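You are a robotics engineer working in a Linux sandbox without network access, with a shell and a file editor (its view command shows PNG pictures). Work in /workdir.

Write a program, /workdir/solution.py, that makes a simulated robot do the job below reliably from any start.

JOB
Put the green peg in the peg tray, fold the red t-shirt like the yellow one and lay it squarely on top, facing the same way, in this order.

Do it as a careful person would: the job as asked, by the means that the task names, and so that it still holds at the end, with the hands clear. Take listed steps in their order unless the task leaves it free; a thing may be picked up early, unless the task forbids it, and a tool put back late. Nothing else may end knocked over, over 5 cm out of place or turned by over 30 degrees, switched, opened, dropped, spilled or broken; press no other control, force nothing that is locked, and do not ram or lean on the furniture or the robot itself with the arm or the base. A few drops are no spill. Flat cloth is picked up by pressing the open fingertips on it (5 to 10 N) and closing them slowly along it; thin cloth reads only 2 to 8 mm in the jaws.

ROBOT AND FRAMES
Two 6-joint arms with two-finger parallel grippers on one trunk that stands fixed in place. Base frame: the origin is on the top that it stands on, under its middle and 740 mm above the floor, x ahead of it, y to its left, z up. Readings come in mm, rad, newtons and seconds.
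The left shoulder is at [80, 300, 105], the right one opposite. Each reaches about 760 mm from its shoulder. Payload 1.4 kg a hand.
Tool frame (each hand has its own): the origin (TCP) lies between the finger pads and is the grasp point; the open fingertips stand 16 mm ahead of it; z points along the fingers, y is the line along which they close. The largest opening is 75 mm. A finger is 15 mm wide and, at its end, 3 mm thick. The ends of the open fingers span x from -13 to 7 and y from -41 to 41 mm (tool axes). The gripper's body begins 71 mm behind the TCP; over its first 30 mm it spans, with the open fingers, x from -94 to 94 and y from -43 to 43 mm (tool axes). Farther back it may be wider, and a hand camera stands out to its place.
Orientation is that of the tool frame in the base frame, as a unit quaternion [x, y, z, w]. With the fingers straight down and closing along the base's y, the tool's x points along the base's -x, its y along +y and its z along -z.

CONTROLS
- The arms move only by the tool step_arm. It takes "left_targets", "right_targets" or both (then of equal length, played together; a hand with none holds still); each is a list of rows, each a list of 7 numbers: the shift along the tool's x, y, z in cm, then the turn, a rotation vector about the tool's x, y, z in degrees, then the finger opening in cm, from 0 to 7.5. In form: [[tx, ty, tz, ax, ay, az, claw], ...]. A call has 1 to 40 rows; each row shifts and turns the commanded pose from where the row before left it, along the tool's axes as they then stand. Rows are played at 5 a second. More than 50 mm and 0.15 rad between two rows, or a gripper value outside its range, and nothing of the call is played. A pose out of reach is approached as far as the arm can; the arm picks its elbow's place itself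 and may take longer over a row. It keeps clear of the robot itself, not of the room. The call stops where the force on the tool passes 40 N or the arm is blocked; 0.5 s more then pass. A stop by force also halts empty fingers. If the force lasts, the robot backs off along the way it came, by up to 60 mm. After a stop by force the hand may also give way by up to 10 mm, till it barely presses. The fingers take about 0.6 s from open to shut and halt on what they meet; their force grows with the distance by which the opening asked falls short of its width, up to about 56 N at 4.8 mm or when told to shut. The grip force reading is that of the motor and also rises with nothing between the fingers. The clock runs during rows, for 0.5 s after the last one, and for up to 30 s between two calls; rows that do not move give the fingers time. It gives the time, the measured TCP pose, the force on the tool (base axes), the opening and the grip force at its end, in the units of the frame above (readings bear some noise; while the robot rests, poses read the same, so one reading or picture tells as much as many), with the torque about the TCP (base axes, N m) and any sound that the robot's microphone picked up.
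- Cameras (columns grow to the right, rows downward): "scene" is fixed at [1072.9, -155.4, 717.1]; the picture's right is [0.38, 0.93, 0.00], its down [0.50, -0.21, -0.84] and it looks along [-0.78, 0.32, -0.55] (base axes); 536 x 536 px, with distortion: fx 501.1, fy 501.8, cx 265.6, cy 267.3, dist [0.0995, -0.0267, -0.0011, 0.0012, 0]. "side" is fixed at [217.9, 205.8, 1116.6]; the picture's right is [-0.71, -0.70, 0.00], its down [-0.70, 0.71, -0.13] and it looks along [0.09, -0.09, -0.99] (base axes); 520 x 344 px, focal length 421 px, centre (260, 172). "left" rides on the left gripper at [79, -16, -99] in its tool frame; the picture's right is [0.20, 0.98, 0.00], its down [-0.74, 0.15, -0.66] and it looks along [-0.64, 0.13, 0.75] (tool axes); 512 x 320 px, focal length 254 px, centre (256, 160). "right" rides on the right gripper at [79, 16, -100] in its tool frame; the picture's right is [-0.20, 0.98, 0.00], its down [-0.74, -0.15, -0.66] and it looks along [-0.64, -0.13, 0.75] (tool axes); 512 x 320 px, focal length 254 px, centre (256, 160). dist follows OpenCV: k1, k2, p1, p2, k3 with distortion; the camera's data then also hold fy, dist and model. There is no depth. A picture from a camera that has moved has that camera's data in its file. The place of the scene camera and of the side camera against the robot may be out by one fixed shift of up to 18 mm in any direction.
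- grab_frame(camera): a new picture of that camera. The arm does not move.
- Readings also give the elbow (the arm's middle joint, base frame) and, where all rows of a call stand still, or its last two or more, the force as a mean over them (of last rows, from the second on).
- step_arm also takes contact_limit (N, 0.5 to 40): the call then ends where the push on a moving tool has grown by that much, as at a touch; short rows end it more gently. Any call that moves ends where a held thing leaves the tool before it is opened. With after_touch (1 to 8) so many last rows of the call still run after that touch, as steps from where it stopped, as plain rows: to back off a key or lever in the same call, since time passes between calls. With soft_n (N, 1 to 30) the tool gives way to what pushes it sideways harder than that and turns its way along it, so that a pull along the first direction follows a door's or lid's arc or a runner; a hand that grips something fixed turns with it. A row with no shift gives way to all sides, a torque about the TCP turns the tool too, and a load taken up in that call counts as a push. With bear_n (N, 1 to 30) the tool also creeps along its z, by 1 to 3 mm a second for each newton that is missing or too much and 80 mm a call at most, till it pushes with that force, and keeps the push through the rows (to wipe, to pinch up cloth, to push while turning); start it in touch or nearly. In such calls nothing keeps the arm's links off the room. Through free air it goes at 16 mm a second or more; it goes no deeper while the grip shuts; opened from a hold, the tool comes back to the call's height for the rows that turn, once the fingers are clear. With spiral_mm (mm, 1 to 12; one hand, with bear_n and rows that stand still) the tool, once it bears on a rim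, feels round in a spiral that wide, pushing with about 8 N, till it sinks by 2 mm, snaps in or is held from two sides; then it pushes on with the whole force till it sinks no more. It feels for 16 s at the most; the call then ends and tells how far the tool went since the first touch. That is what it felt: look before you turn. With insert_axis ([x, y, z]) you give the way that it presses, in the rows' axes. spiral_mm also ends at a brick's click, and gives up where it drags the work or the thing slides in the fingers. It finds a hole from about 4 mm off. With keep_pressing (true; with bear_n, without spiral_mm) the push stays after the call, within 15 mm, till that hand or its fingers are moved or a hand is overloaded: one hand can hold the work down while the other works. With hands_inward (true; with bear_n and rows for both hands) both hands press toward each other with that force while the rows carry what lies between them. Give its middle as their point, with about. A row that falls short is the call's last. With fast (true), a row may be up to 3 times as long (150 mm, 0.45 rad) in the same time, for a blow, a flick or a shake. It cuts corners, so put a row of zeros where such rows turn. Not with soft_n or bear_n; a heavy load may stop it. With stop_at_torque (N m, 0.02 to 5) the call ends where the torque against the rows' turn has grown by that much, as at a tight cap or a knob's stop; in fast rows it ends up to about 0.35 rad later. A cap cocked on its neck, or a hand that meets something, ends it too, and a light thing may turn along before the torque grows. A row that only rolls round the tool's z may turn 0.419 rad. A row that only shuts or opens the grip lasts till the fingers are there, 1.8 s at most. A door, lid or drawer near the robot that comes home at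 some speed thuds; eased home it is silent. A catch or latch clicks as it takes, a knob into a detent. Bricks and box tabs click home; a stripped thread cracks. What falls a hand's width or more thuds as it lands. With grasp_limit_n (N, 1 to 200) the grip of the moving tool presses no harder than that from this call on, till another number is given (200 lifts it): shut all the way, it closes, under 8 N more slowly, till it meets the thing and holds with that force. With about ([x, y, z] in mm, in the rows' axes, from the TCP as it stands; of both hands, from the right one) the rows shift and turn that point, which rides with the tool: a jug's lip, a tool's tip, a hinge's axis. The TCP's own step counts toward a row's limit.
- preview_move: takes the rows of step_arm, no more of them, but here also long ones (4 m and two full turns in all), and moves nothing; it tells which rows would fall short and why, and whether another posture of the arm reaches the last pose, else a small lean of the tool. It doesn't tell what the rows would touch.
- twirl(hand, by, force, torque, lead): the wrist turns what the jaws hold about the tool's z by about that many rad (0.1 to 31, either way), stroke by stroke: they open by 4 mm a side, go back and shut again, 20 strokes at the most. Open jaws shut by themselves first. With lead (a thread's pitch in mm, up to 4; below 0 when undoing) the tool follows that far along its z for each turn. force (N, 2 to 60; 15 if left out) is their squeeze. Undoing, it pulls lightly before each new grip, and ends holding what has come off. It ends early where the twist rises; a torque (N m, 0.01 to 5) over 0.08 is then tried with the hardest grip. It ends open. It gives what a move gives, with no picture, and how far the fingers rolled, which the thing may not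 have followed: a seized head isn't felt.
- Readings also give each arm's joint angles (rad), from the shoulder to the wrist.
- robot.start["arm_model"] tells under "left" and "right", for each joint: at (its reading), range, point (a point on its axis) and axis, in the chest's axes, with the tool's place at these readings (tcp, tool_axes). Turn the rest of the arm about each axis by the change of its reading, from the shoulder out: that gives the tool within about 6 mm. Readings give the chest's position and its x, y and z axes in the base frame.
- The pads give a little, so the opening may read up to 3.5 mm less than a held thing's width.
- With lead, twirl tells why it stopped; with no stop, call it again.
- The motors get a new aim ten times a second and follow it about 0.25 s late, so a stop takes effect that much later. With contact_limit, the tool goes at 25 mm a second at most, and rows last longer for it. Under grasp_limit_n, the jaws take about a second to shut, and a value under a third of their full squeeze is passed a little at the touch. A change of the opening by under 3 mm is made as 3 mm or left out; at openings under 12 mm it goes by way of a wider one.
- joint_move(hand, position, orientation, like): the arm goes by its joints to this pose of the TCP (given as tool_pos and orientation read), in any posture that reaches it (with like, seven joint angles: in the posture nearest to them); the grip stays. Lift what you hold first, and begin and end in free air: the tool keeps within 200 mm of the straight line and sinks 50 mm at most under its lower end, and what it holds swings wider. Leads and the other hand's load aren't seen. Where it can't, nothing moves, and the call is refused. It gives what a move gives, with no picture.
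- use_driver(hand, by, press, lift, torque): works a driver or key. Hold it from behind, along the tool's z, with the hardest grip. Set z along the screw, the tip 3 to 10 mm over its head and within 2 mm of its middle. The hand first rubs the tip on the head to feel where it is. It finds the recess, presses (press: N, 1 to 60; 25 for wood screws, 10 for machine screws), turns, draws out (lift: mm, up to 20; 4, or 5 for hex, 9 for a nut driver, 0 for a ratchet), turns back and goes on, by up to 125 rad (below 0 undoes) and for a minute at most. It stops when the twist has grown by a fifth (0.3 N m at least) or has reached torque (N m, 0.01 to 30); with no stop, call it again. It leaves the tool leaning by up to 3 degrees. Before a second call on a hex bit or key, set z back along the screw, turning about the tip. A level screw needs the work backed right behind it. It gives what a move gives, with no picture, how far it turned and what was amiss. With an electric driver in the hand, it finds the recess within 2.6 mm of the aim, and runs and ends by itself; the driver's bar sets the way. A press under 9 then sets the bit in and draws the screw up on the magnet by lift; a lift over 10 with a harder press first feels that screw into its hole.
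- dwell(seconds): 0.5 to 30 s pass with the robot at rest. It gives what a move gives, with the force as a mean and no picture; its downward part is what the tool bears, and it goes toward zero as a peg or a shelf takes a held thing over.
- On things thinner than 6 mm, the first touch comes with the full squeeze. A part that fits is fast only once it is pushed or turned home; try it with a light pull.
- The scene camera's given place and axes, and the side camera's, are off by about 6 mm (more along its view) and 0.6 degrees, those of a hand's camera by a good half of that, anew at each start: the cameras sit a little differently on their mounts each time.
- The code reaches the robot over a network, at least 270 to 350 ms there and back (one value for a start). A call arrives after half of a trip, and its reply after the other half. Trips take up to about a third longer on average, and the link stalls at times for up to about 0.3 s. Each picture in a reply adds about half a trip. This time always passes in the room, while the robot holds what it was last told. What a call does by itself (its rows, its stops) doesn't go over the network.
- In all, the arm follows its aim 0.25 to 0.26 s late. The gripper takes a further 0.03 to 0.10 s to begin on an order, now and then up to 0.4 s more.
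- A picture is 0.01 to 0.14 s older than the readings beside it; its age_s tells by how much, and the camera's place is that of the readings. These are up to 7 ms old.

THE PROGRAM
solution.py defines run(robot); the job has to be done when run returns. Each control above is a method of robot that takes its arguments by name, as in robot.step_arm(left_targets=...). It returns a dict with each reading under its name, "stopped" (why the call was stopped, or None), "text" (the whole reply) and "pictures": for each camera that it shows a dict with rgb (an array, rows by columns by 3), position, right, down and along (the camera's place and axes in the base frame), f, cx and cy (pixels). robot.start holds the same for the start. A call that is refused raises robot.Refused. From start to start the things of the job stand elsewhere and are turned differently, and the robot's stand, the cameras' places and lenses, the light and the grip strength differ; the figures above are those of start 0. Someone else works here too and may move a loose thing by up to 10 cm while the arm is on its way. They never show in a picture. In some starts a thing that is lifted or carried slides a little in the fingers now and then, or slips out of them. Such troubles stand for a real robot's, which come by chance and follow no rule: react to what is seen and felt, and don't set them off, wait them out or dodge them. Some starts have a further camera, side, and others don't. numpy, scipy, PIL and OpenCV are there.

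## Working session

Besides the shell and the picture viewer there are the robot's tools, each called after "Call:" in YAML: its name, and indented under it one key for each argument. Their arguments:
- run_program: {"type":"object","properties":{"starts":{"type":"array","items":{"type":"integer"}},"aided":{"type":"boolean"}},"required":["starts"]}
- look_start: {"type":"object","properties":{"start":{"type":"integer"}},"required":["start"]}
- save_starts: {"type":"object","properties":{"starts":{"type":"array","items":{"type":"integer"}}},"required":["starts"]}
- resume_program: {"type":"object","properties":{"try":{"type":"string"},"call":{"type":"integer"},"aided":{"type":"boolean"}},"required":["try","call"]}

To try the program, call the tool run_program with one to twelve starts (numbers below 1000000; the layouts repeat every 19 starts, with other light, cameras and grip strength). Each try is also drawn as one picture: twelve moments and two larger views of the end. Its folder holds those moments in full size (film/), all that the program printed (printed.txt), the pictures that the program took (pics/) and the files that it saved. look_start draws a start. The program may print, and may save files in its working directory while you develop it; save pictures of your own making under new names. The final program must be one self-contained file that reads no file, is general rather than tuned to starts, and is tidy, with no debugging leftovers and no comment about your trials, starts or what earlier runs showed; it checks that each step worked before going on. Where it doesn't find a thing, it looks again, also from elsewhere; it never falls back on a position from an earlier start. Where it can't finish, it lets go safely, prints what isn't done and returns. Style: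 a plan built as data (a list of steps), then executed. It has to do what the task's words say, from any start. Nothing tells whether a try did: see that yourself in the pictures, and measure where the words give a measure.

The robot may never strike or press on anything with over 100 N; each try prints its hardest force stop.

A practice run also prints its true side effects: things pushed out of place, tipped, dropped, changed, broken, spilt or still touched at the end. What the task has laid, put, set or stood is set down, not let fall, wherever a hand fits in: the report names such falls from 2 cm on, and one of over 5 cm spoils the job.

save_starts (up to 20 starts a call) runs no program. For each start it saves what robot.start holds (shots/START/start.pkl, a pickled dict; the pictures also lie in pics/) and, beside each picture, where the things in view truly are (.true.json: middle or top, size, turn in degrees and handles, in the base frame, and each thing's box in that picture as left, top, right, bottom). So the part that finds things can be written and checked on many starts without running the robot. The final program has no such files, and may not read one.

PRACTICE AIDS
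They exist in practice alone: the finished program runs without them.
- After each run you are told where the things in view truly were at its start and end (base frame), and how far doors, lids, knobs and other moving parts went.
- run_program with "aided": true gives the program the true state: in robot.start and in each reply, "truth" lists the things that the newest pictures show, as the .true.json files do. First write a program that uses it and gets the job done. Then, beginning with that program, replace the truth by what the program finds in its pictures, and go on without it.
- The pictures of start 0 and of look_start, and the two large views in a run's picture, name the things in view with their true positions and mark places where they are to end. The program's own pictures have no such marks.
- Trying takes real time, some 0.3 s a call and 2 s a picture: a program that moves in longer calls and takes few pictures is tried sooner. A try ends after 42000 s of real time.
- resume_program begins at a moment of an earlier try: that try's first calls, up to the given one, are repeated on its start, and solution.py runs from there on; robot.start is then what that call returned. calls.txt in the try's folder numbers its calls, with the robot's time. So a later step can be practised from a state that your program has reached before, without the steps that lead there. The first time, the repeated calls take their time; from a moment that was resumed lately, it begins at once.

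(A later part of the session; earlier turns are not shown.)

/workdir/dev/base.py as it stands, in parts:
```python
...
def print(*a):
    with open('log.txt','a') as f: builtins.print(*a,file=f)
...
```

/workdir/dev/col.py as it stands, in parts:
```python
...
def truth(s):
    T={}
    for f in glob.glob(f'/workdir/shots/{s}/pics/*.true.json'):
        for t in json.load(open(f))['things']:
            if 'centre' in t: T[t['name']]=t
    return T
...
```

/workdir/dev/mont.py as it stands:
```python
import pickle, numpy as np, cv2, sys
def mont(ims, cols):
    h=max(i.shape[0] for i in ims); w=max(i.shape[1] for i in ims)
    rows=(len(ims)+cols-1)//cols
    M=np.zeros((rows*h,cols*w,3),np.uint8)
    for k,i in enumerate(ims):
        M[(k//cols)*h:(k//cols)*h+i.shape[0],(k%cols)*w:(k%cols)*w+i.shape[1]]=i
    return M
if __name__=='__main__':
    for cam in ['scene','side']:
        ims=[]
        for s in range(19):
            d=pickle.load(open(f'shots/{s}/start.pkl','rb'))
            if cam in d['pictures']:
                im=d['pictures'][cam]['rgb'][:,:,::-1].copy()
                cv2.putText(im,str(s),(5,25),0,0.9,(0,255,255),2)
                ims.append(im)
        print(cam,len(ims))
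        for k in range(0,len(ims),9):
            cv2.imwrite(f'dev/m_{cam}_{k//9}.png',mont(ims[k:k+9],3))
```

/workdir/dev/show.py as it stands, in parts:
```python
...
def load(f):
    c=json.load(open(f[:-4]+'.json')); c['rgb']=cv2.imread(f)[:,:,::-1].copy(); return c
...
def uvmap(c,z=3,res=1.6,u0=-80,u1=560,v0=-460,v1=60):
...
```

View /workdir/start0/pics/000_scene.png

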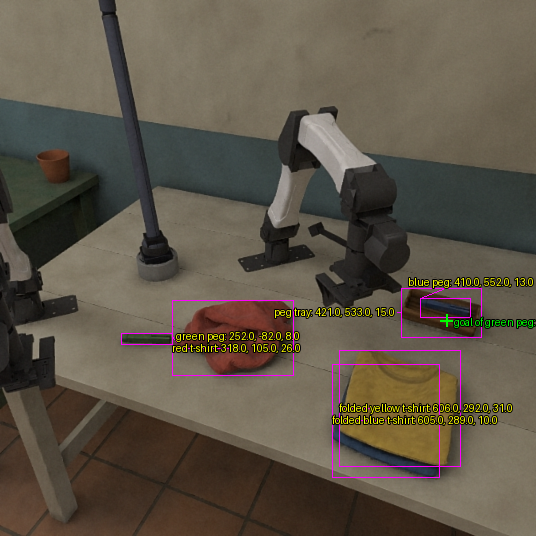

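View /workdir/start0/pics/000_side.png

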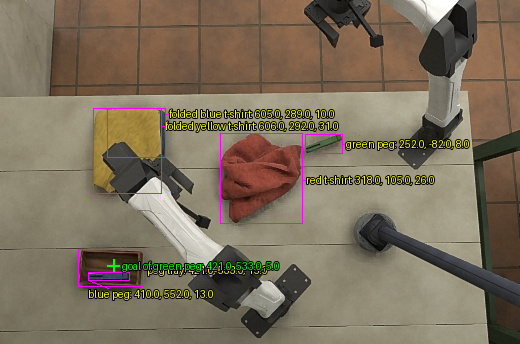

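```bash
cd /workdir; ls runs; ls runs/009_start0 runs/009_start0/pics; cat shots/0/pics/000_side.true.json | head -c 3500; cat dev/col.py
```

```text
002_start0
003_start0
003_start10
003_start3
003_start5
004_start0
004_start1
004_start10
004_start12
004_start13
004_start15
004_start16
004_start3
004_start4
004_start9
005_start0
005_start1
005_start10
005_start12
005_start13
005_start14
005_start16
005_start3
005_start9
006_start18
006_start2
006_start6
009_start0
009_start11
009_start12
009_start14
009_start2
009_start3
009_start4
009_start5
009_start6
009_start7
009_start8
009_start9
runs/009_start0:
calls.txt
film
film.png
joints.txt
log.txt
pics
printed.txt
snaps.txt
solution.py

runs/009_start0/pics:
000_left.json
000_left.png
000_right.json
000_right.png
000_scene.json
000_scene.png
000_side.json
000_side.png
002_scene.json
002_scene.png
003_side.json
003_side.png
006_left.json
006_left.png
007_scene.json
007_scene.png
008_side.json
008_side.png
013_left.json
013_left.png
014_scene.json
014_scene.png
015_side.json
015_side.png
026_scene.json
026_scene.png
027_side.json
027_side.png
033_scene.json
033_scene.png
035_side.json
035_side.png
039_scene.json
039_scene.png
040_side.json
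040_side.png
048_scene.json
048_scene.png
049_side.json
049_side.png
{"time_s": 0.0, "things": [{"name": "green peg", "centre": [252.0, -82.0, 8.0], "size": [102.0, 18.0, 16.0], "yaw": 65.0, "tilt": 0, "foot_top_z": [0.0, 16.0], "box": [305, 134, 342, 153]}, {"name": "peg tray", "top": [421.0, 533.0, 5.0], "size": [140.0, 75.0], "yaw": 42.0}, {"name": "red t-shirt", "centre": [318.0, 105.0, 26.0], "corners": [[410.0, 146.0, 31.0], [272.0, 231.0, 7.0], [238.0, 23.0, 8.0], [401.0, 22.0, 5.0]], "top_z": 73.0, "own_corners": [[306.0, 119.0, 1.0], [310.0, 52.0, 1.0], [313.0, 10.0, 5.0], [293.0, 200.0, 1.0]], "lies_open": 0.24, "neck": [266.0, 2.0, 1.0], "box": [220, 133, 302, 223]}, {"name": "folded yellow t-shirt", "centre": [606.0, 292.0, 31.0], "size": [189.0, 229.0, 21.0], "yaw": 46.0, "tilt": 0, "foot_top_z": [21.0, 42.0], "box": [93, 108, 161, 193]}, {"name": "folded blue t-shirt", "centre": [605.0, 289.0, 10.0], "size": [189.0, 229.0, 21.0], "yaw": 43.0, "tilt": 0, "foot_top_z": [-2.0, 22.0], "box": [107, 108, 165, 157]}, {"name": "peg tray", "centre": [421.0, 533.0, 15.0], "size": [150.0, 85.0, 30.0], "yaw": 42.0, "tilt": 0, "foot_top_z": [0.0, 30.0], "box": [78, 249, 143, 286]}, {"name": "blue peg", "centre": [410.0, 552.0, 13.0], "size": [102.0, 18.0, 16.0], "yaw": 45.0, "tilt": 0, "foot_top_z": [5.0, 21.0], "box": [88, 272, 129, 280]}]}import pickle,glob,json,numpy as np,cv2,sys
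sys.path.insert(0,'dev')
from ortho import project
U=np.array([1,1,0])/2**.5; V=np.array([-1,1,0])/2**.5
def truth(s):
    T={}
    for f in glob.glob(f'/workdir/shots/{s}/pics/*.true.json'):
        for t in json.load(open(f))['things']:
            if 'centre' in t: T[t['name']]=t
    return T
STARTS=list(range(39))+list(range(1039,1059))
if __name__=='__main__':
    img=np.full((800,900,3),255,np.uint8); tab=[]
    for s in STARTS:
        d=pickle.load(open(f'shots/{s}/start.pkl','rb')); T=truth(s)
        for cam in ('side','scene','left','right'):
            c=d['pictures'][cam]; rgb=cv2.GaussianBlur(c['rgb'],(0,0),0.8).astype(float); H,W=rgb.shape[:2]
            L=np.log(rgb+4); a=L[...,0]-L[...,1]; b=L[...,1]-L[...,2]; l=L.mean(2)
            uu,vv=np.meshgrid(np.arange(-200,800,10),np.arange(-370,200,10)); uv=project(c,uu[...,None]*U+vv[...,None]*V).reshape(-1,2)
            uv=uv[np.isfinite(uv).all(1)]; uv=uv[(uv[:,0]>0)&(uv[:,0]<W-1)&(uv[:,1]>0)&(uv[:,1]<H-1)].astype(int)
            S=np.stack([a,b,l],-1)[uv[:,1],uv[:,0]]; S=S[(np.abs(S[:,0])<.25)&(np.abs(S[:,1]-.1)<.3)]
            if len(S)<50: continue
            S=S[S[:,2]>np.percentile(S[:,2],50)]; t=np.median(S,0); tab.append(t)
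            k=np.random.default_rng(s).integers(0,H*W,2500); A=a.ravel()[k]-t[0]; B=b.ravel()[k]-t[1]; Lq=l.ravel()[k]-t[2]; C=c['rgb'].reshape(-1,3)[k]
            for x,y,q,col in zip(A,B,Lq,C):
                X,Y=int(350+x*400),int(550-y*400)
                if 0<=X<900 and 0<=Y<800: img[Y,X]=col[::-1]
    for x in np.arange(-.8,1.4,.2): cv2.line(img,(int(350+x*400),0),(int(350+x*400),800),(220,200,200)); cv2.putText(img,f'{x:.1f}',(int(350+x*400),795),0,.4,0)
    for y in np.arange(-.6,1.4,.2): cv2.line(img,(0,int(550-y*400)),(900,int(550-y*400)),(220,200,200)); cv2.putText(img,f'{y:.1f}',(0,int(550-y*400)),0,.4,0)
    cv2.imwrite('dev/o.png',img); print(np.percentile(tab,[0,5,50,95,100],axis=0).round(2))
```

```bash
cd /workdir; which gcc cc g++ clang tcc as ld rustc go node; python3 -c "import sys; print(sys.version)"; python3 -m pip list 2>/dev/null | head -40; nproc; free -g | head -2; grep -h "^\[" runs/006_start2/log.txt | head -20 | cut -c1-80; echo; grep -h "^\[" runs/009_start0/log.txt | cut -c1-100
```

```text
3.13.15 (main, Aug  5 2026, 12:25:43) [GCC 15.3.0]
2
               total        used        free      shared  buff/cache   available
Mem:               3           0           3           0           0           3
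[1.4s real 2] up rows 3 stopped=None []

[2.9s real 5] park rows 11  
[9.5s real 21] peg over rows 24  
[15.3s real 35] peg grip rows 5  
[20.8s real 47] tray over rows 23  
[24.5s real 58] peg down rows 6  
[29.1s real 70] A over rows 18  
[35.9s real 397] A pinch rows 5  
[45.2s real 712] A lay rows 40  
[46.2s real 728] A lay rows 1  
[50.6s real 738] park rows 17  
[57.0s real 758] B over rows 20  
[59.6s real 847] B pinch rows 4  
[64.3s real 1054] B hang rows 19  
[68.6s real 1267] B drag rows 15  
[72.9s real 1413] B lay rows 13  
[77.3s real 1433] park rows 17  
[83.9s real 1448] C over rows 23  
[86.9s real 1504] C pinch rows 5  
[91.4s real 1597] C lay rows 28  ['right hand out of reach, approached as far as the arm can: row 17
[97.1s real 1633] park rows 24  
[102.8s real 1646] D over rows 19  
[105.8s real 1694] D pinch rows 8  
[108.1s real 1731] D again rows 7  ["left hand out of reach, approached as far as the arm can: row 1which: no gcc in (/usr/local/sbin:/usr/local/bin:/usr/sbin:/usr/bin:/sbin:/bin)
which: no cc in (/usr/local/sbin:/usr/local/bin:/usr/sbin:/usr/bin:/sbin:/bin)
which: no g++ in (/usr/local/sbin:/usr/local/bin:/usr/sbin:/usr/bin:/sbin:/bin)
which: no clang in (/usr/local/sbin:/usr/local/bin:/usr/sbin:/usr/bin:/sbin:/bin)
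which: no tcc in (/usr/local/sbin:/usr/local/bin:/usr/sbin:/usr/bin:/sbin:/bin)
which: no as in (/usr/local/sbin:/usr/local/bin:/usr/sbin:/usr/bin:/sbin:/bin)
which: no ld in (/usr/local/sbin:/usr/local/bin:/usr/sbin:/usr/bin:/sbin:/bin)
which: no rustc in (/usr/local/sbin:/usr/local/bin:/usr/sbin:/usr/bin:/sbin:/bin)
which: no go in (/usr/local/sbin:/usr/local/bin:/usr/sbin:/usr/bin:/sbin:/bin)
which: no node in (/usr/local/sbin:/usr/local/bin:/usr/sbin:/usr/bin:/sbin:/bin)
```

```bash
cd /workdir; python3 dev/show.py 009 side A,B,C 0 3 5 9 res=1.6 cols=3; cat dev/fitj.py
```

```text
import glob,numpy as np,math,sys
exec(open('dev/kin.py').read())
np.set_printoptions(precision=2,suppress=True,linewidth=200)
D=[]
for f in sorted(glob.glob(f'runs/{sys.argv[1]}_start*/joints.txt')):
  for l in open(f):
    w=l.split(); v=np.array(w[2:],float); c,prev,m=v[:6],v[6:12],v[12:]
    m=np.delete(m,2); m=np.array([-m[0],m[1],m[2],m[3],m[4]-math.pi/2,-m[5]])
    if 'pinch' in w[1] or 'grip' in w[1]: continue
    D.append((f,w[0],c,c-prev,m-c,m))
C=np.array([d[2] for d in D]); M=np.degrees([d[3] for d in D]); Ms=np.array([d[5] for d in D])
print('yaw corr',np.corrcoef(C[:,4],Ms[:,4])[0,1])
if np.corrcoef(C[:,4],Ms[:,4])[0,1]<0: Ms[:,4]*=-1
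E=np.degrees(Ms-C); ok=np.abs(E).max(1)<9; print(len(D),ok.sum())
a1=C[:,1]; a2=C[:,1]+C[:,2]-FORE_BEND; a3=C[:,1:4].sum(1)
G=np.stack([np.sin(a1),np.sin(a2),np.sin(a3),np.ones(len(C))],1)
for j in range(6):
    k=ok&(np.abs(M[:,j])>2)
    X=np.c_[np.sign(M[k,j]),G[k]]; w,*_=np.linalg.lstsq(X,E[k,j],rcond=None)
    print(j,k.sum(),'coef',w,'rms before',E[k,j].std().round(2),'after',(E[k,j]-X@w).std().round(2),' small moves rms',E[ok&~k,j].std().round(2))
import collections
for f in sorted(set(d[0] for d in D))[:6]:
  for h in HANDS:
    s=np.array([d[0]==f and d[1]==h for d in D])&ok
    print(f[5:16],h,np.array([(E[s&(np.abs(M[:,j])>2),j]*np.sign(M[s&(np.abs(M[:,j])>2),j])).mean() for j in range(6)]),E[s].mean(0))
```

View /workdir/dev/o.png

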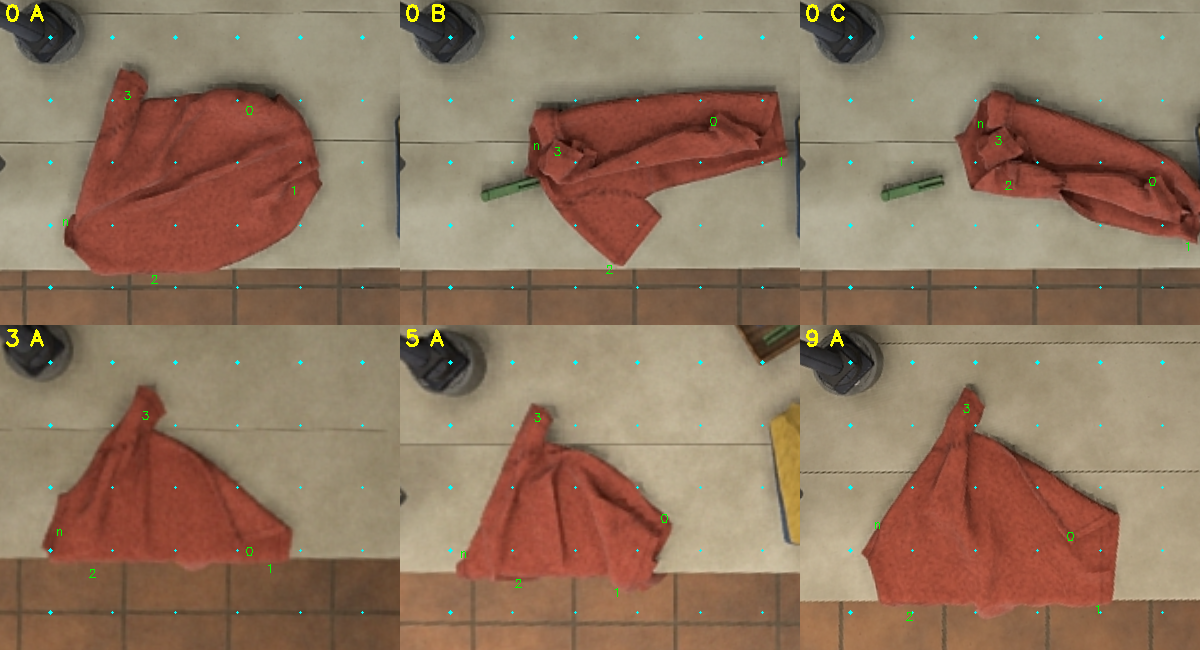

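```bash
cd /workdir; python3 dev/fitj.py 009; python3 dev/show.py 005 side A 2>&1 | tail -1; ls runs/005_start0 runs/005_start0/pics; sed -n 1,99p dev/e3.py | grep -n "def run" -A60 | cut -c1-220
```

```text
yaw corr -0.22304859608646793
328 146
0 77 coef [-0.23  0.04  5.14 -0.   -5.  ] rms before 0.78 after 0.68  small moves rms 0.33
1 100 coef [-0.86  0.55 -4.96 -0.54  4.78] rms before 0.89 after 0.56  small moves rms 0.82
2 110 coef [-0.8   0.2   2.57 -0.42 -2.47] rms before 1.12 after 0.6  small moves rms 1.27
3 124 coef [-2.25  1.44  1.42  0.58 -1.7 ] rms before 2.19 after 0.96  small moves rms 1.29
4 10 coef [   0.15  -22.25  441.2    31.49 -422.83] rms before 3.88 after 2.49  small moves rms 2.26
5 45 coef [ -1.35  -0.31  15.65   1.17 -15.17] rms before 1.43 after 0.53  small moves rms 0.69
009_start0/ left [-0.3  -0.52 -0.99 -2.8   1.02 -1.28] [-0.28  0.37  0.1   1.02  1.01 -0.51]
009_start0/ right [nan nan nan nan nan nan] [nan nan nan nan nan nan]
009_start11 left [-0.53 -0.87 -0.67 -2.02   nan -1.05] [-0.07  0.61 -0.28  0.5  -0.39 -0.17]
009_start11 right [nan nan nan nan nan nan] [nan nan nan nan nan nan]
009_start12 left [-1.06 -0.87 -1.26 -2.15   nan -1.31] [-0.57  0.06 -0.47  0.95 -0.18 -0.07]
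009_start12 right [nan nan nan nan nan nan] [nan nan nan nan nan nan]
009_start14 left [-0.36 -0.87 -1.15 -2.31  0.39 -1.04] [-0.24  0.37 -0.41  0.88  1.23  0.29]
009_start14 right [nan nan nan nan nan nan] [nan nan nan nan nan nan]
009_start2/ left [-0.47 -0.72 -0.94 -2.17 -0.38 -1.41] [-0.24  0.46 -0.78  1.18 -1.01 -0.15]
009_start2/ right [nan nan nan nan nan nan] [nan nan nan nan nan nan]
009_start3/ left [-0.27 -0.66 -1.   -1.26   nan -1.1 ] [-0.01  0.09  0.05  0.02  0.08 -0.02]
009_start3/ right [nan nan nan nan nan nan] [nan nan nan nan nan nan]
ValueError: max() iterable argument is empty
runs/005_start0:
calls.txt
film
film.png
log.txt
pics
printed.txt
solution.py

runs/005_start0/pics:
000_left.json
000_left.png
000_right.json
000_right.png
000_scene.json
000_scene.png
000_side.json
000_side.png
005_scene.json
005_scene.png
010_scene.json
010_scene.png
011_side.json
011_side.png
61:def run(robot):
62-    b = Bot(robot); L = layout(robot)
63-    if L in (2, 6, 18): return survey(b, robot, L)
64-    t = b.shirt(); oc = np.array(t['own_corners']); c = np.array(t['centre']) * [1, 1, 0]
65-    A = unit((oc[3] - oc[2]) * [1, 1, 0]); B = np.cross(UP, A); aa = math.atan2(A[1], A[0])
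66-    H = lambda a, bb, z: c + a * A + bb * B + z * UP
67-    #          P closing, opening, mode
68-    var = {0: (1.2, 70, 'in'), 10: (1.2, 70, 'out'), 16: (0.1, 50, 'in'), 12: (0.1, 50, 'out'), 3: (1.2, 50, 'in_shake'), 9: (0.1, 50, 'in_shake'), 13: (1.2, 70, 'in_low'), 1: (0.1, 50, 'in_low'), 14: (1.2, 50, 'in')}
69-    cl, op, mode = var
70-    cost, qg, g = either({'right': H(-138, 35, 12), 'left': H(103, 17, 12)}, {'right': az(aa + cl), 'left': az(aa + 1.57)})
71-    print('grasp cost', cost, qg)
72-    qo = track(qg, [shifted(qg, 45 * UP), shifted(qg, 90 * UP)])
73-    Rg = {h: forward(h, qg[h])[1] for h in HANDS}; pg = {h: forward(h, qg[h])[0] for h in HANDS}
74-    a0 = math.atan2(*(pg['left'] - pg['right'])[1::-1]); sg = {'left': 1, 'right': -1}
75-    def key(mid, a, w, wz=1.0):
76-        Rz = Rot.from_rotvec([0, 0, a - a0]).as_matrix()
77-        return {h: (mid + sg[h] * w / 2 * az(a), [(0, Rz @ Rg[h][:, 0], 1.0), (1, Rz @ Rg[h][:, 1], 1.0), (2, -UP, wz)]) for h in HANDS}
78-    m0 = (pg['left'] + pg['right']) / 2; W = 300; a1 = math.pi / 4
79-    if mode == 'out':
80-        m1 = T(270, -90, 390); ends = [T(270, -200, 280), T(270, -300, 150), T(270, -360, 40), T(270, -370, 25)]
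81-    elif mode == 'in_low':
82-        m1 = T(270, -460, 330); ends = [T(270, -460, 200), T(270, -400, 90), T(270, -300, 50), T(270, -200, 50), T(270, -100, 40), T(270, -40, 25)]
83-    else:
84-        m1 = T(270, -440, 380); ends = [T(270, -330, 290), T(270, -220, 180), T(270, -110, 60), T(270, -40, 25)]
85-    keys = [key(m0 + 70 * UP, a0, 250)] + [key((m0 + (m1 - m0) * f ** 2) * [1, 1, 0] + UP * (80 + 300 * min(1, 1.25 * f)), a0 + (a1 - a0) * f, 260 + (W - 260) * f) for f in (0.25, 0.5, 0.75)] + [key(m1, a1, W)]
86-    q1 = track(qg, keys)
87-    q2 = track(q1[-1], [key(e, a1, W - 3 * k, 2) for k, e in enumerate(ends)])
88-    qs = track(q1[-1], [key(m1 + 60 * UP - 0 * V, a1, W)])
89-    q3 = track(q2[-1], [shifted(q2[-1], 60 * UP), shifted(q2[-1], 130 * UP)])
90-    go(b, [b.q(), qo[-1]], op, 'over')
91-    b.play(cat(rowsof(b, qo[::-1], op, 35), hold(qg, op, 1), hold(qg, 0, 5)), 'down shut')
92-    go(b, q1, 0, 'lift')
93-    b.snap('scene')
94-    if 'shake' in mode:
95-        up, dn = ({h: [(*forward(h, q[h]), 0)] for h in HANDS} for q in (qs[-1], qs[0]))
96-        b.play(cat(up, dn, up, dn, up, dn), 'shake', fast=True)
97-    b.play(cat(rowsof(b, q2, 0), hold(q2[-1], 60, 3), rowsof(b, q3, 60)), 'lay')
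98-    go(b, [b.q(), park(b)], 75, 'park')
99-    b.snap('scene', 'side')/workdir/dev/fitj.py:25: RuntimeWarning: Mean of empty slice.
  print(f[5:16],h,np.array([(E[s&(np.abs(M[:,j])>2),j]*np.sign(M[s&(np.abs(M[:,j])>2),j])).mean() for j in range(6)]),E[s].mean(0))
numpy/_core/_methods.py:144: RuntimeWarning: invalid value encountered in scalar divide
  ret = ret.dtype.type(ret / rcount)
numpy/_core/_methods.py:136: RuntimeWarning: invalid value encountered in divide
  ret = um.true_divide(
```

```bash
cd /workdir; cat > /tmp/s5.py <<'E'
import sys,glob; sys.path.insert(0,'dev')
from show import *
ims=[]
for s in (0,16,3,9,13,1):
    f=sorted(glob.glob(f'runs/005_start{s}/pics/*_side.png'))[-1]
    im,px=uvmap(load(f),res=1.5,u0=-20,u1=580,v0=-440,v1=40); cv2.putText(im,str(s),(5,20),0,0.7,(0,255,255),2); ims.append(im)
cv2.imwrite('dev/o.png',mont(ims,3))
E
python3 /tmp/s5.py; tail -n 3 runs/005_start{13,1}/log.txt | cut -c1-400
```

```text
==> runs/005_start13/log.txt <==
     left at [187.3 554.8 257.9] err [-2.7 -5.2 -2.1] [-0.6  1.5 -1.4] open 74.8 F [-0.9, -3.1, -6.0] 0.0
     right at [ 331.8 -417.3  258.9] err [ 1.8  2.7 -1.1] [ 1.2  0.8 -0.2] open 75.0 F [3.6, -0.6, 4.4] 0.1
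   truth [[559.0, 117.0, 2.0], [542.0, -11.0, -109.0], [485.0, -10.0, -133.0], [323.0, 253.0, 2.0]] neck [486.0, 142.0, 3.0] open 0.3 top 33.0

==> runs/005_start1/log.txt <==
     left at [189.5 556.8 248. ] err [ -0.5  -3.2 -12. ] [-3.1  1.6  1.6] open 74.9 F [0.8, -1.1, -3.6] 0.1
     right at [ 326.5 -418.4  248.8] err [ -3.5   1.6 -11.2] [ 1.5  2.6 -2.6] open 74.6 F [-0.2, -0.2, -2.5] 0.0
   truth [[592.0, 128.0, 6.0], [484.0, -95.0, -98.0], [207.0, -172.0, 4.0], [318.0, 238.0, 6.0]] neck [157.0, 78.0, 5.0] open 0.83 top 28.0
```

View /workdir/dev/o.png

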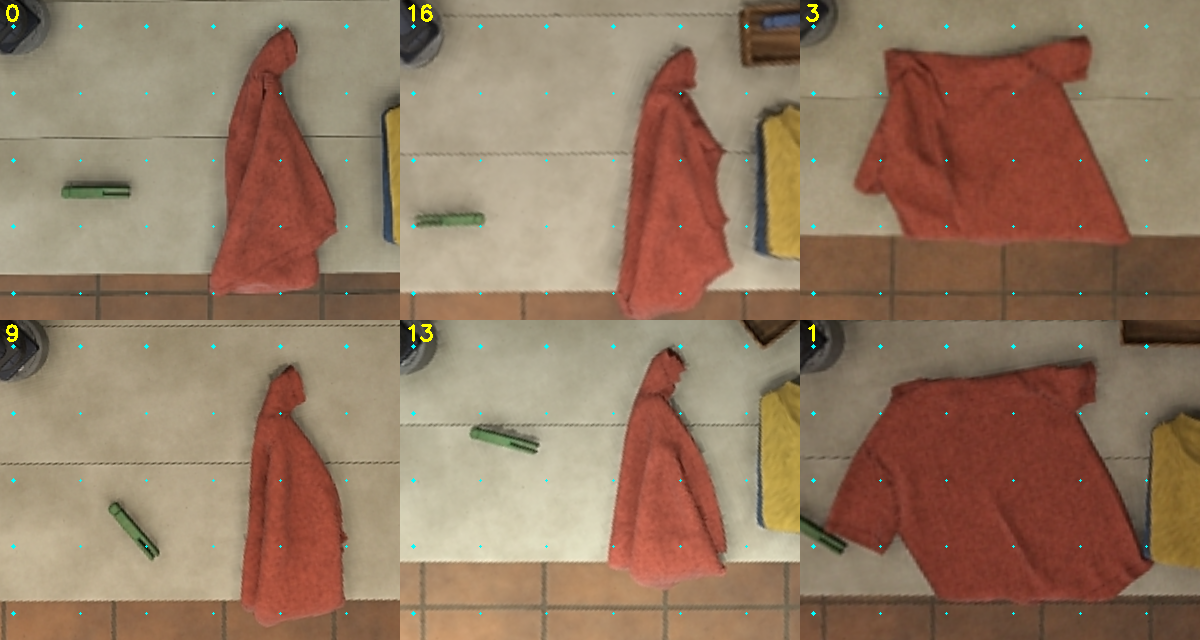

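```bash
cd /workdir; cat > /tmp/l.py <<'E'
import sys; sys.path.insert(0,'dev')
from col import *
import math
for s in range(19):
    T=truth(s); f=lambda n:(round(np.dot(T[n]['centre'],U)),round(np.dot(T[n]['centre'],V)))
    y=T['folded yellow t-shirt']; b=T.get('folded blue t-shirt'); r=T['red t-shirt']; oc=np.array(r['own_corners']); A=oc[3]-oc[2]
    d=pickle.load(open(f'shots/{s}/start.pkl','rb')); c=d['pictures']['side']; p=np.array(c['position'])
    print(s,'pile',f('folded yellow t-shirt'),y['yaw'],y['size'],'blue',f('folded blue t-shirt') if b else None,b and b['yaw'],'tray',f('peg tray'),T['peg tray']['yaw'],'peg',f('green peg'),T['green peg']['yaw'],'heap',f('red t-shirt'),round(math.degrees(math.atan2(A[1],A[0]))),'side',round(p@U),round(p@V),round(p[2]),round(c['f']),c['rgb'].shape[:2])
E
python3 /tmp/l.py
```

```text
0 pile (635, -222) 46.0 [189.0, 229.0, 21.0] blue (632, -223) 43.0 tray (675, 79) 42.0 peg (120, -236) 65.0 heap (299, -151) 96 side 300 -9 1117 421 (344, 520)
1 pile (592, -218) 41.0 [189.0, 229.0, 21.0] blue (593, -221) 38.0 tray (533, 33) 45.0 peg (8, -283) 13.0 heap (325, -147) 63 side 501 4 1024 305 (344, 520)
2 pile (717, -221) 50.0 [189.0, 229.0, 21.0] blue (711, -220) 47.0 tray (594, 27) 61.0 peg (64, -308) -179.0 heap (359, -163) 54 side 365 95 1045 393 (344, 520)
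3 pile (764, -169) 41.0 [189.0, 229.0, 21.0] blue (764, -170) 39.0 tray (677, 126) 9.0 peg (206, -240) 12.0 heap (330, -86) 95 side 245 -105 1092 295 (344, 520)
4 pile (692, -177) 46.0 [189.0, 229.0, 21.0] blue (689, -179) 43.0 tray (602, 109) 50.0 peg (125, -207) 9.0 heap (285, -170) 75 side 335 -43 1100 290 (344, 520)
5 pile (601, -164) 52.0 [189.0, 229.0, 21.0] blue (594, -164) 50.0 tray (526, 72) 76.0 peg (61, -195) 174.0 heap (213, -112) 87 side 520 -132 1027 322 (344, 520)
6 pile (765, -165) 53.0 [189.0, 229.0, 21.0] blue (757, -165) 50.0 tray (726, 129) 17.0 peg (33, -237) 41.0 heap (444, -113) 68 side 65 9 1160 291 (344, 520)
7 pile (758, -219) 52.0 [189.0, 229.0, 21.0] blue (750, -218) 50.0 tray (653, 107) 30.0 peg (267, -51) -87.0 heap (387, -187) 73 side 606 -138 1040 350 (344, 520)
8 pile (792, -158) 46.0 [189.0, 229.0, 21.0] blue (789, -160) 43.0 tray (649, 69) 29.0 peg (93, -72) 165.0 heap (388, -185) 67 side 161 -109 1120 297 (344, 520)
9 pile (737, -219) 45.0 [189.0, 229.0, 21.0] blue (734, -221) 43.0 tray (686, 0) 32.0 peg (175, -273) -4.0 heap (393, -106) 88 side 288 48 1055 429 (344, 520)
10 pile (576, -219) 49.0 [189.0, 229.0, 21.0] blue (571, -218) 47.0 tray (706, 20) 62.0 peg (-9, -286) 64.0 heap (338, -153) 89 side 258 199 1104 385 (344, 520)
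11 pile (781, -161) 51.0 [189.0, 229.0, 21.0] blue (774, -161) 49.0 tray (624, 76) 28.0 peg (134, -108) -142.0 heap (394, -98) 66 side 516 -208 1076 357 (344, 520)
12 pile (649, -211) 43.0 [189.0, 229.0, 21.0] blue (648, -212) 41.0 tray (660, 114) 71.0 peg (174, -59) -24.0 heap (335, -147) 91 side 248 -175 1104 260 (344, 520)
13 pile (621, -170) 43.0 [189.0, 229.0, 21.0] blue (620, -170) 41.0 tray (568, 66) 84.0 peg (148, -238) 25.0 heap (372, -95) 95 side 580 17 1359 451 (344, 520)
14 pile (703, -206) 48.0 [189.0, 229.0, 21.0] blue (699, -206) 45.0 tray (603, 73) 38.0 peg (88, -133) -65.0 heap (383, -168) 64 side 492 -161 1085 318 (344, 520)
15 pile (571, -216) 50.0 [189.0, 229.0, 21.0] blue (565, -216) 48.0 tray (603, 21) 23.0 peg (90, -260) -99.0 heap (244, -176) 101 side 241 177 1010 434 (344, 520)
16 pile (600, -218) 44.0 [189.0, 229.0, 21.0] blue (598, -220) 42.0 tray (564, -4) 48.0 peg (58, -272) -134.0 heap (306, -194) 82 side 78 -174 1063 282 (344, 520)
17 pile (457, -217) 39.0 [189.0, 229.0, 21.0] blue (459, -218) 36.0 tray (510, 16) 13.0 peg (-34, -117) -159.0 heap (133, -157) 102 side -79 -145 1059 456 (344, 520)
18 pile (583, -216) 47.0 [189.0, 229.0, 21.0] blue (579, -218) 45.0 tray (668, 64) 10.0 peg (139, -131) -164.0 heap (369, -195) 56 side 224 -37 1447 405 (344, 520)
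```

```bash
cd /workdir; for d in runs/009_start*; do echo -n "$(basename $d): "; grep -h -A2 "pinch rows" $d/log.txt | awk '/pinch rows/{printf " |%s:", $4} / at /{for(i=1;i<=NF;i++) if($i=="open") printf " %s", $(i+1)}'; echo; done; grep -h -A2 "B pinch rows" runs/009_start{0,2,3,4}/log.txt | cut -c1-170; python3 dev/show.py 009 left peg,tray raw 2 3 5 12 sc=0.6 cols=4; cat dev/mont.py
```

```text
009_start0:  |A: 2.4 6.8 |B: 5.1 6.5 |C: 3.4 2.7 |D: 0.0 1.7
009_start11:  |A: 2.5 5.0 |B: 45.4 44.6 |C: 7.9 0.0 |C: 4.3 0.0 |C: 4.0 0.0 |D: 49.7 49.7
009_start12:  |A: 2.5 5.0 |B: 45.3 44.3 |C: 44.6 45.3 |D: 0.0 4.7 |D: 44.0 4.3
009_start14:  |A: 2.5 5.6 |B: 5.0 8.5 |C: 4.3 2.5 |D: 49.9 50.2
009_start2:  |A: 2.8 5.1 |B: 44.9 45.3 |C: 44.9 45.5 |D: 3.5 3.0
009_start3:  |A: 2.8 6.2 |B: 4.7 0.0 |B: 44.6 45.3
009_start4:  |A: 3.4 6.8 |B: 44.8 44.8 |C: 3.6 0.0 |C: 3.6 0.0 |C: 44.8 44.8 |D: 5.6 2.4
009_start5:  |A: 3.0 7.9 |B: 44.9 45.0
009_start6:  |A: 2.8 6.0 |B: 45.2 45.2
009_start7:  |A: 1.2 6.5
009_start8:  |A: 1.4 6.8 |B: 6.5 2.4 |C: 4.8 0.0 |C: 3.7 0.0 |C: 3.7 0.0 |D: 3.1 4.4
009_start9:  |A: 1.9 4.9 |B: 4.8 3.7
[59.6s real 847] B pinch rows 4  
     right at [ 131.7 -104.6   18.9] err [ 6.7 -3.2 19.9] [ 1.1 -2.7 -0.1] tilt 4 open 5.1 F [0.8, 1.1, 10.3] 47.2
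     left at [ 294.8 -135.7   19. ] err [-0.1 -5.7 20. ] [-2.2 -0.7 -0. ] tilt 10 open 6.5 F [2.6, 1.1, 11.7] 42.5
--
[60.4s real 647] B pinch rows 4 stopped in row 3 (right hand): the force on the tool passed its limit at 40 N (the readings are from after the stop); the commanded pose i
     right at [140.6 -96.2  19.3] err [-4.4 -4.4 20.3] [-0.8 -0.6 -0.4] tilt 9 open 44.9 F [-0.2, 0.6, 3.5] 0.0
     left at [ 377.2 -177.5   20. ] err [ 4.  -3.4 21. ] [-0.9 -1.5  0.8] tilt 13 open 45.3 F [-0.5, 0.8, 0.1] 0.1
--
[59.3s real 857] B pinch rows 4  
     right at [163.7 -91.4  20.2] err [14.8  0.3 21.2] [ 2.9 -2.7 -0.9] tilt 18 open 4.7 F [1.5, -1.0, 10.1] 53.9
     left at [ 298.9 -297.9   20.1] err [-1.1 -1.  21.1] [-0.8 -0.9 -0.3] tilt 14 open 0.0 F [-4.2, 1.8, 3.5] 32.9
--
[67.2s real 1020] B pinch rows 5 stopped in row 4 (right hand): the force on the tool passed its limit at 40 N (the readings are from after the stop); the commanded pose 
     right at [149.6 -95.7  20.7] err [ 5.2 -4.1 27.7] [ 0.9 -0.7  0.1] tilt 16 open 44.6 F [0.7, -0.5, 2.6] 0.3
     left at [ 295.9 -289.8   21.8] err [-2.4 -3.1 28.8] [-1.3 -0.8 -0.4] tilt 13 open 45.3 F [-1.8, 1.9, 0.7] 0.1
--
[55.9s real 828] B pinch rows 4 stopped in row 3 (right hand): the force on the tool passed its limit at 40 N (the readings are from after the stop); the commanded pose i
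     right at [144.6 -93.7  23. ] err [-2.4  1.7 24. ] [ 0.3  0.2 -0.6] tilt 0 open 44.8 F [0.4, 0.8, 2.6] 0.1
     left at [363.  -95.2  18.1] err [ 2.2  6.7 19.1] [0.8 0.4 0.9] tilt 1 open 44.8 F [2.4, -2.1, 4.0] 0.0
import pickle, numpy as np, cv2, sys
def mont(ims, cols):
    h=max(i.shape[0] for i in ims); w=max(i.shape[1] for i in ims)
    rows=(len(ims)+cols-1)//cols
    M=np.zeros((rows*h,cols*w,3),np.uint8)
    for k,i in enumerate(ims):
        M[(k//cols)*h:(k//cols)*h+i.shape[0],(k%cols)*w:(k%cols)*w+i.shape[1]]=i
    return M
if __name__=='__main__':
    for cam in ['scene','side']:
        ims=[]
        for s in range(19):
            d=pickle.load(open(f'shots/{s}/start.pkl','rb'))
            if cam in d['pictures']:
                im=d['pictures'][cam]['rgb'][:,:,::-1].copy()
                cv2.putText(im,str(s),(5,25),0,0.9,(0,255,255),2)
                ims.append(im)
        print(cam,len(ims))
        for k in range(0,len(ims),9):
            cv2.imwrite(f'dev/m_{cam}_{k//9}.png',mont(ims[k:k+9],3))
```

View /workdir/dev/o.png

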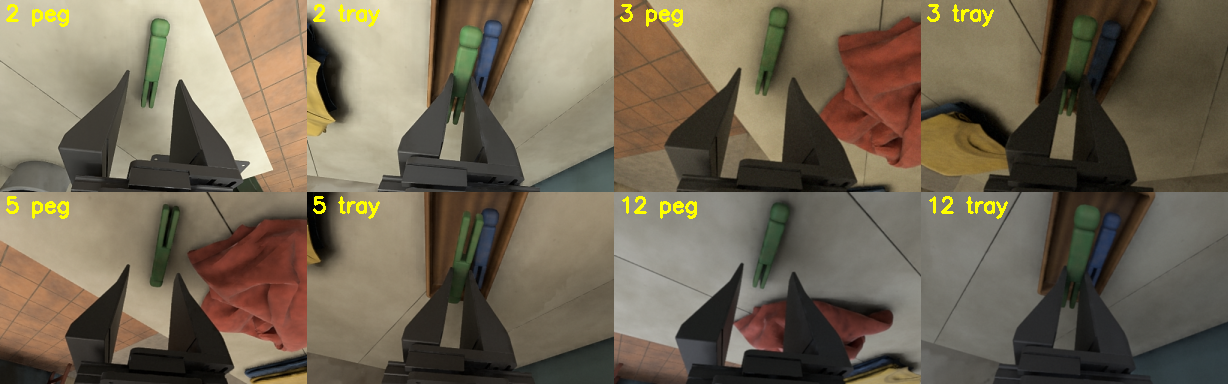

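```bash
cd /workdir; python3 - <<'E'
import pickle,numpy as np
for s in (0,3,17,1040):
    d=pickle.load(open(f'shots/{s}/start.pkl','rb')); m=d['arm_model']
    print(s,[k for k in d if k not in ('pictures','text','arm_model')][:30] if s==0 else '', d['chest position'] if 'chest position' in d else '')
    for h in ('left','right'):
        j=m[h]['joints'] if 'joints' in m[h] else m[h]
        print('  ',h,str(j)[:260])
print({k:v for k,v in d['pictures']['left'].items() if k!='rgb'})
E
cat runs/009_start0/calls.txt | head -5 | cut -c1-300
```

```text
0 ['stopped', 'clock', 'left_tool_pos', 'left_orientation', 'left_wrist_force', 'left_ft_torque', 'left_opening', 'left_finger_force', 'left_joint angles', 'left_elbow', 'right_tool_pos', 'right_orientation', 'right_wrist_force', 'right_ft_torque', 'right_opening', 'right_finger_force', 'right_joint angles', 'right_elbow', 'chest position', 'chest axes'] [-0.0, 0.1, 105.1]
   left {'at': [0.0096, 0.43738, 0.0, 1.34129, 1.3734, 1.55387, 0.01571], 'range': [[-2.58309, 3.01942], [-1.53589, 2.05949], [0.0, 0.0], [0.03491, 3.05433], [-1.53589, 1.53589], [0.03491, 3.10669], [-2.05949, 2.05949]], 'point': [[60.0, 300.0, -40.9], [80.0, 299.8, 0
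   right {'at': [0.00995, 0.45204, 0.0, 1.28666, 1.42122, 1.55683, -0.0014], 'range': [[-2.58309, 3.01942], [-1.53589, 2.05949], [0.0, 0.0], [0.03491, 3.05433], [-1.53589, 1.53589], [0.03491, 3.10669], [-2.05949, 2.05949]], 'point': [[60.0, -300.0, -40.9], [80.0, -299.
3  [-0.0, -0.1, 104.7]
   left {'at': [0.01134, 0.43755, 0.0, 1.34006, 1.37584, 1.55614, 0.01658], 'range': [[-2.58309, 3.01942], [-1.53589, 2.05949], [0.0, 0.0], [0.03491, 3.05433], [-1.53589, 1.53589], [0.03491, 3.10669], [-2.05949, 2.05949]], 'point': [[60.0, 300.0, -40.9], [80.0, 299.7,
   right {'at': [0.0089, 0.45256, 0.0, 1.28578, 1.42157, 1.55648, 0.0192], 'range': [[-2.58309, 3.01942], [-1.53589, 2.05949], [0.0, 0.0], [0.03491, 3.05433], [-1.53589, 1.53589], [0.03491, 3.10669], [-2.05949, 2.05949]], 'point': [[60.0, -300.0, -40.9], [80.0, -299.8,
17  [-0.0, 0.1, 105.1]
   left {'at': [0.01117, 0.43755, 0.0, 1.34094, 1.37026, 1.55509, 0.01518], 'range': [[-2.58309, 3.01942], [-1.53589, 2.05949], [0.0, 0.0], [0.03491, 3.05433], [-1.53589, 1.53589], [0.03491, 3.10669], [-2.05949, 2.05949]], 'point': [[60.0, 300.0, -40.9], [80.0, 299.8,
   right {'at': [0.00925, 0.45029, 0.0, 1.28945, 1.42262, 1.55474, 0.01641], 'range': [[-2.58309, 3.01942], [-1.53589, 2.05949], [0.0, 0.0], [0.03491, 3.05433], [-1.53589, 1.53589], [0.03491, 3.10669], [-2.05949, 2.05949]], 'point': [[60.0, -300.0, -40.9], [80.0, -299.
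1040  [0.1, 0.2, 104.8]
   left {'at': [0.01169, 0.43895, 0.0, 1.33675, 1.37218, 1.55928, 0.01623], 'range': [[-2.58309, 3.01942], [-1.53589, 2.05949], [0.0, 0.0], [0.03491, 3.05433], [-1.53589, 1.53589], [0.03491, 3.10669], [-2.05949, 2.05949]], 'point': [[60.0, 300.0, -40.9], [80.0, 299.7,
   right {'at': [0.01152, 0.45221, 0.0, 1.28509, 1.42209, 1.5591, 0.01431], 'range': [[-2.58309, 3.01942], [-1.53589, 2.05949], [0.0, 0.0], [0.03491, 3.05433], [-1.53589, 1.53589], [0.03491, 3.10669], [-2.05949, 2.05949]], 'point': [[60.0, -300.0, -40.9], [80.0, -299.7
{'position': array([321.1, 277.4, 212.4]), 'right': array([-0.2072,  0.9782, -0.0082]), 'down': array([0.7421, 0.1627, 0.6501]), 'along': array([ 0.6374,  0.1287, -0.7597]), 'f': 254.5, 'cx': 256.0, 'cy': 160.0, 'age_s': 0.029}
1 2.9 s step_arm
2 3.2 s grab_frame
3 3.7 s grab_frame
4 9.5 s step_arm
5 9.8 s grab_frame
```

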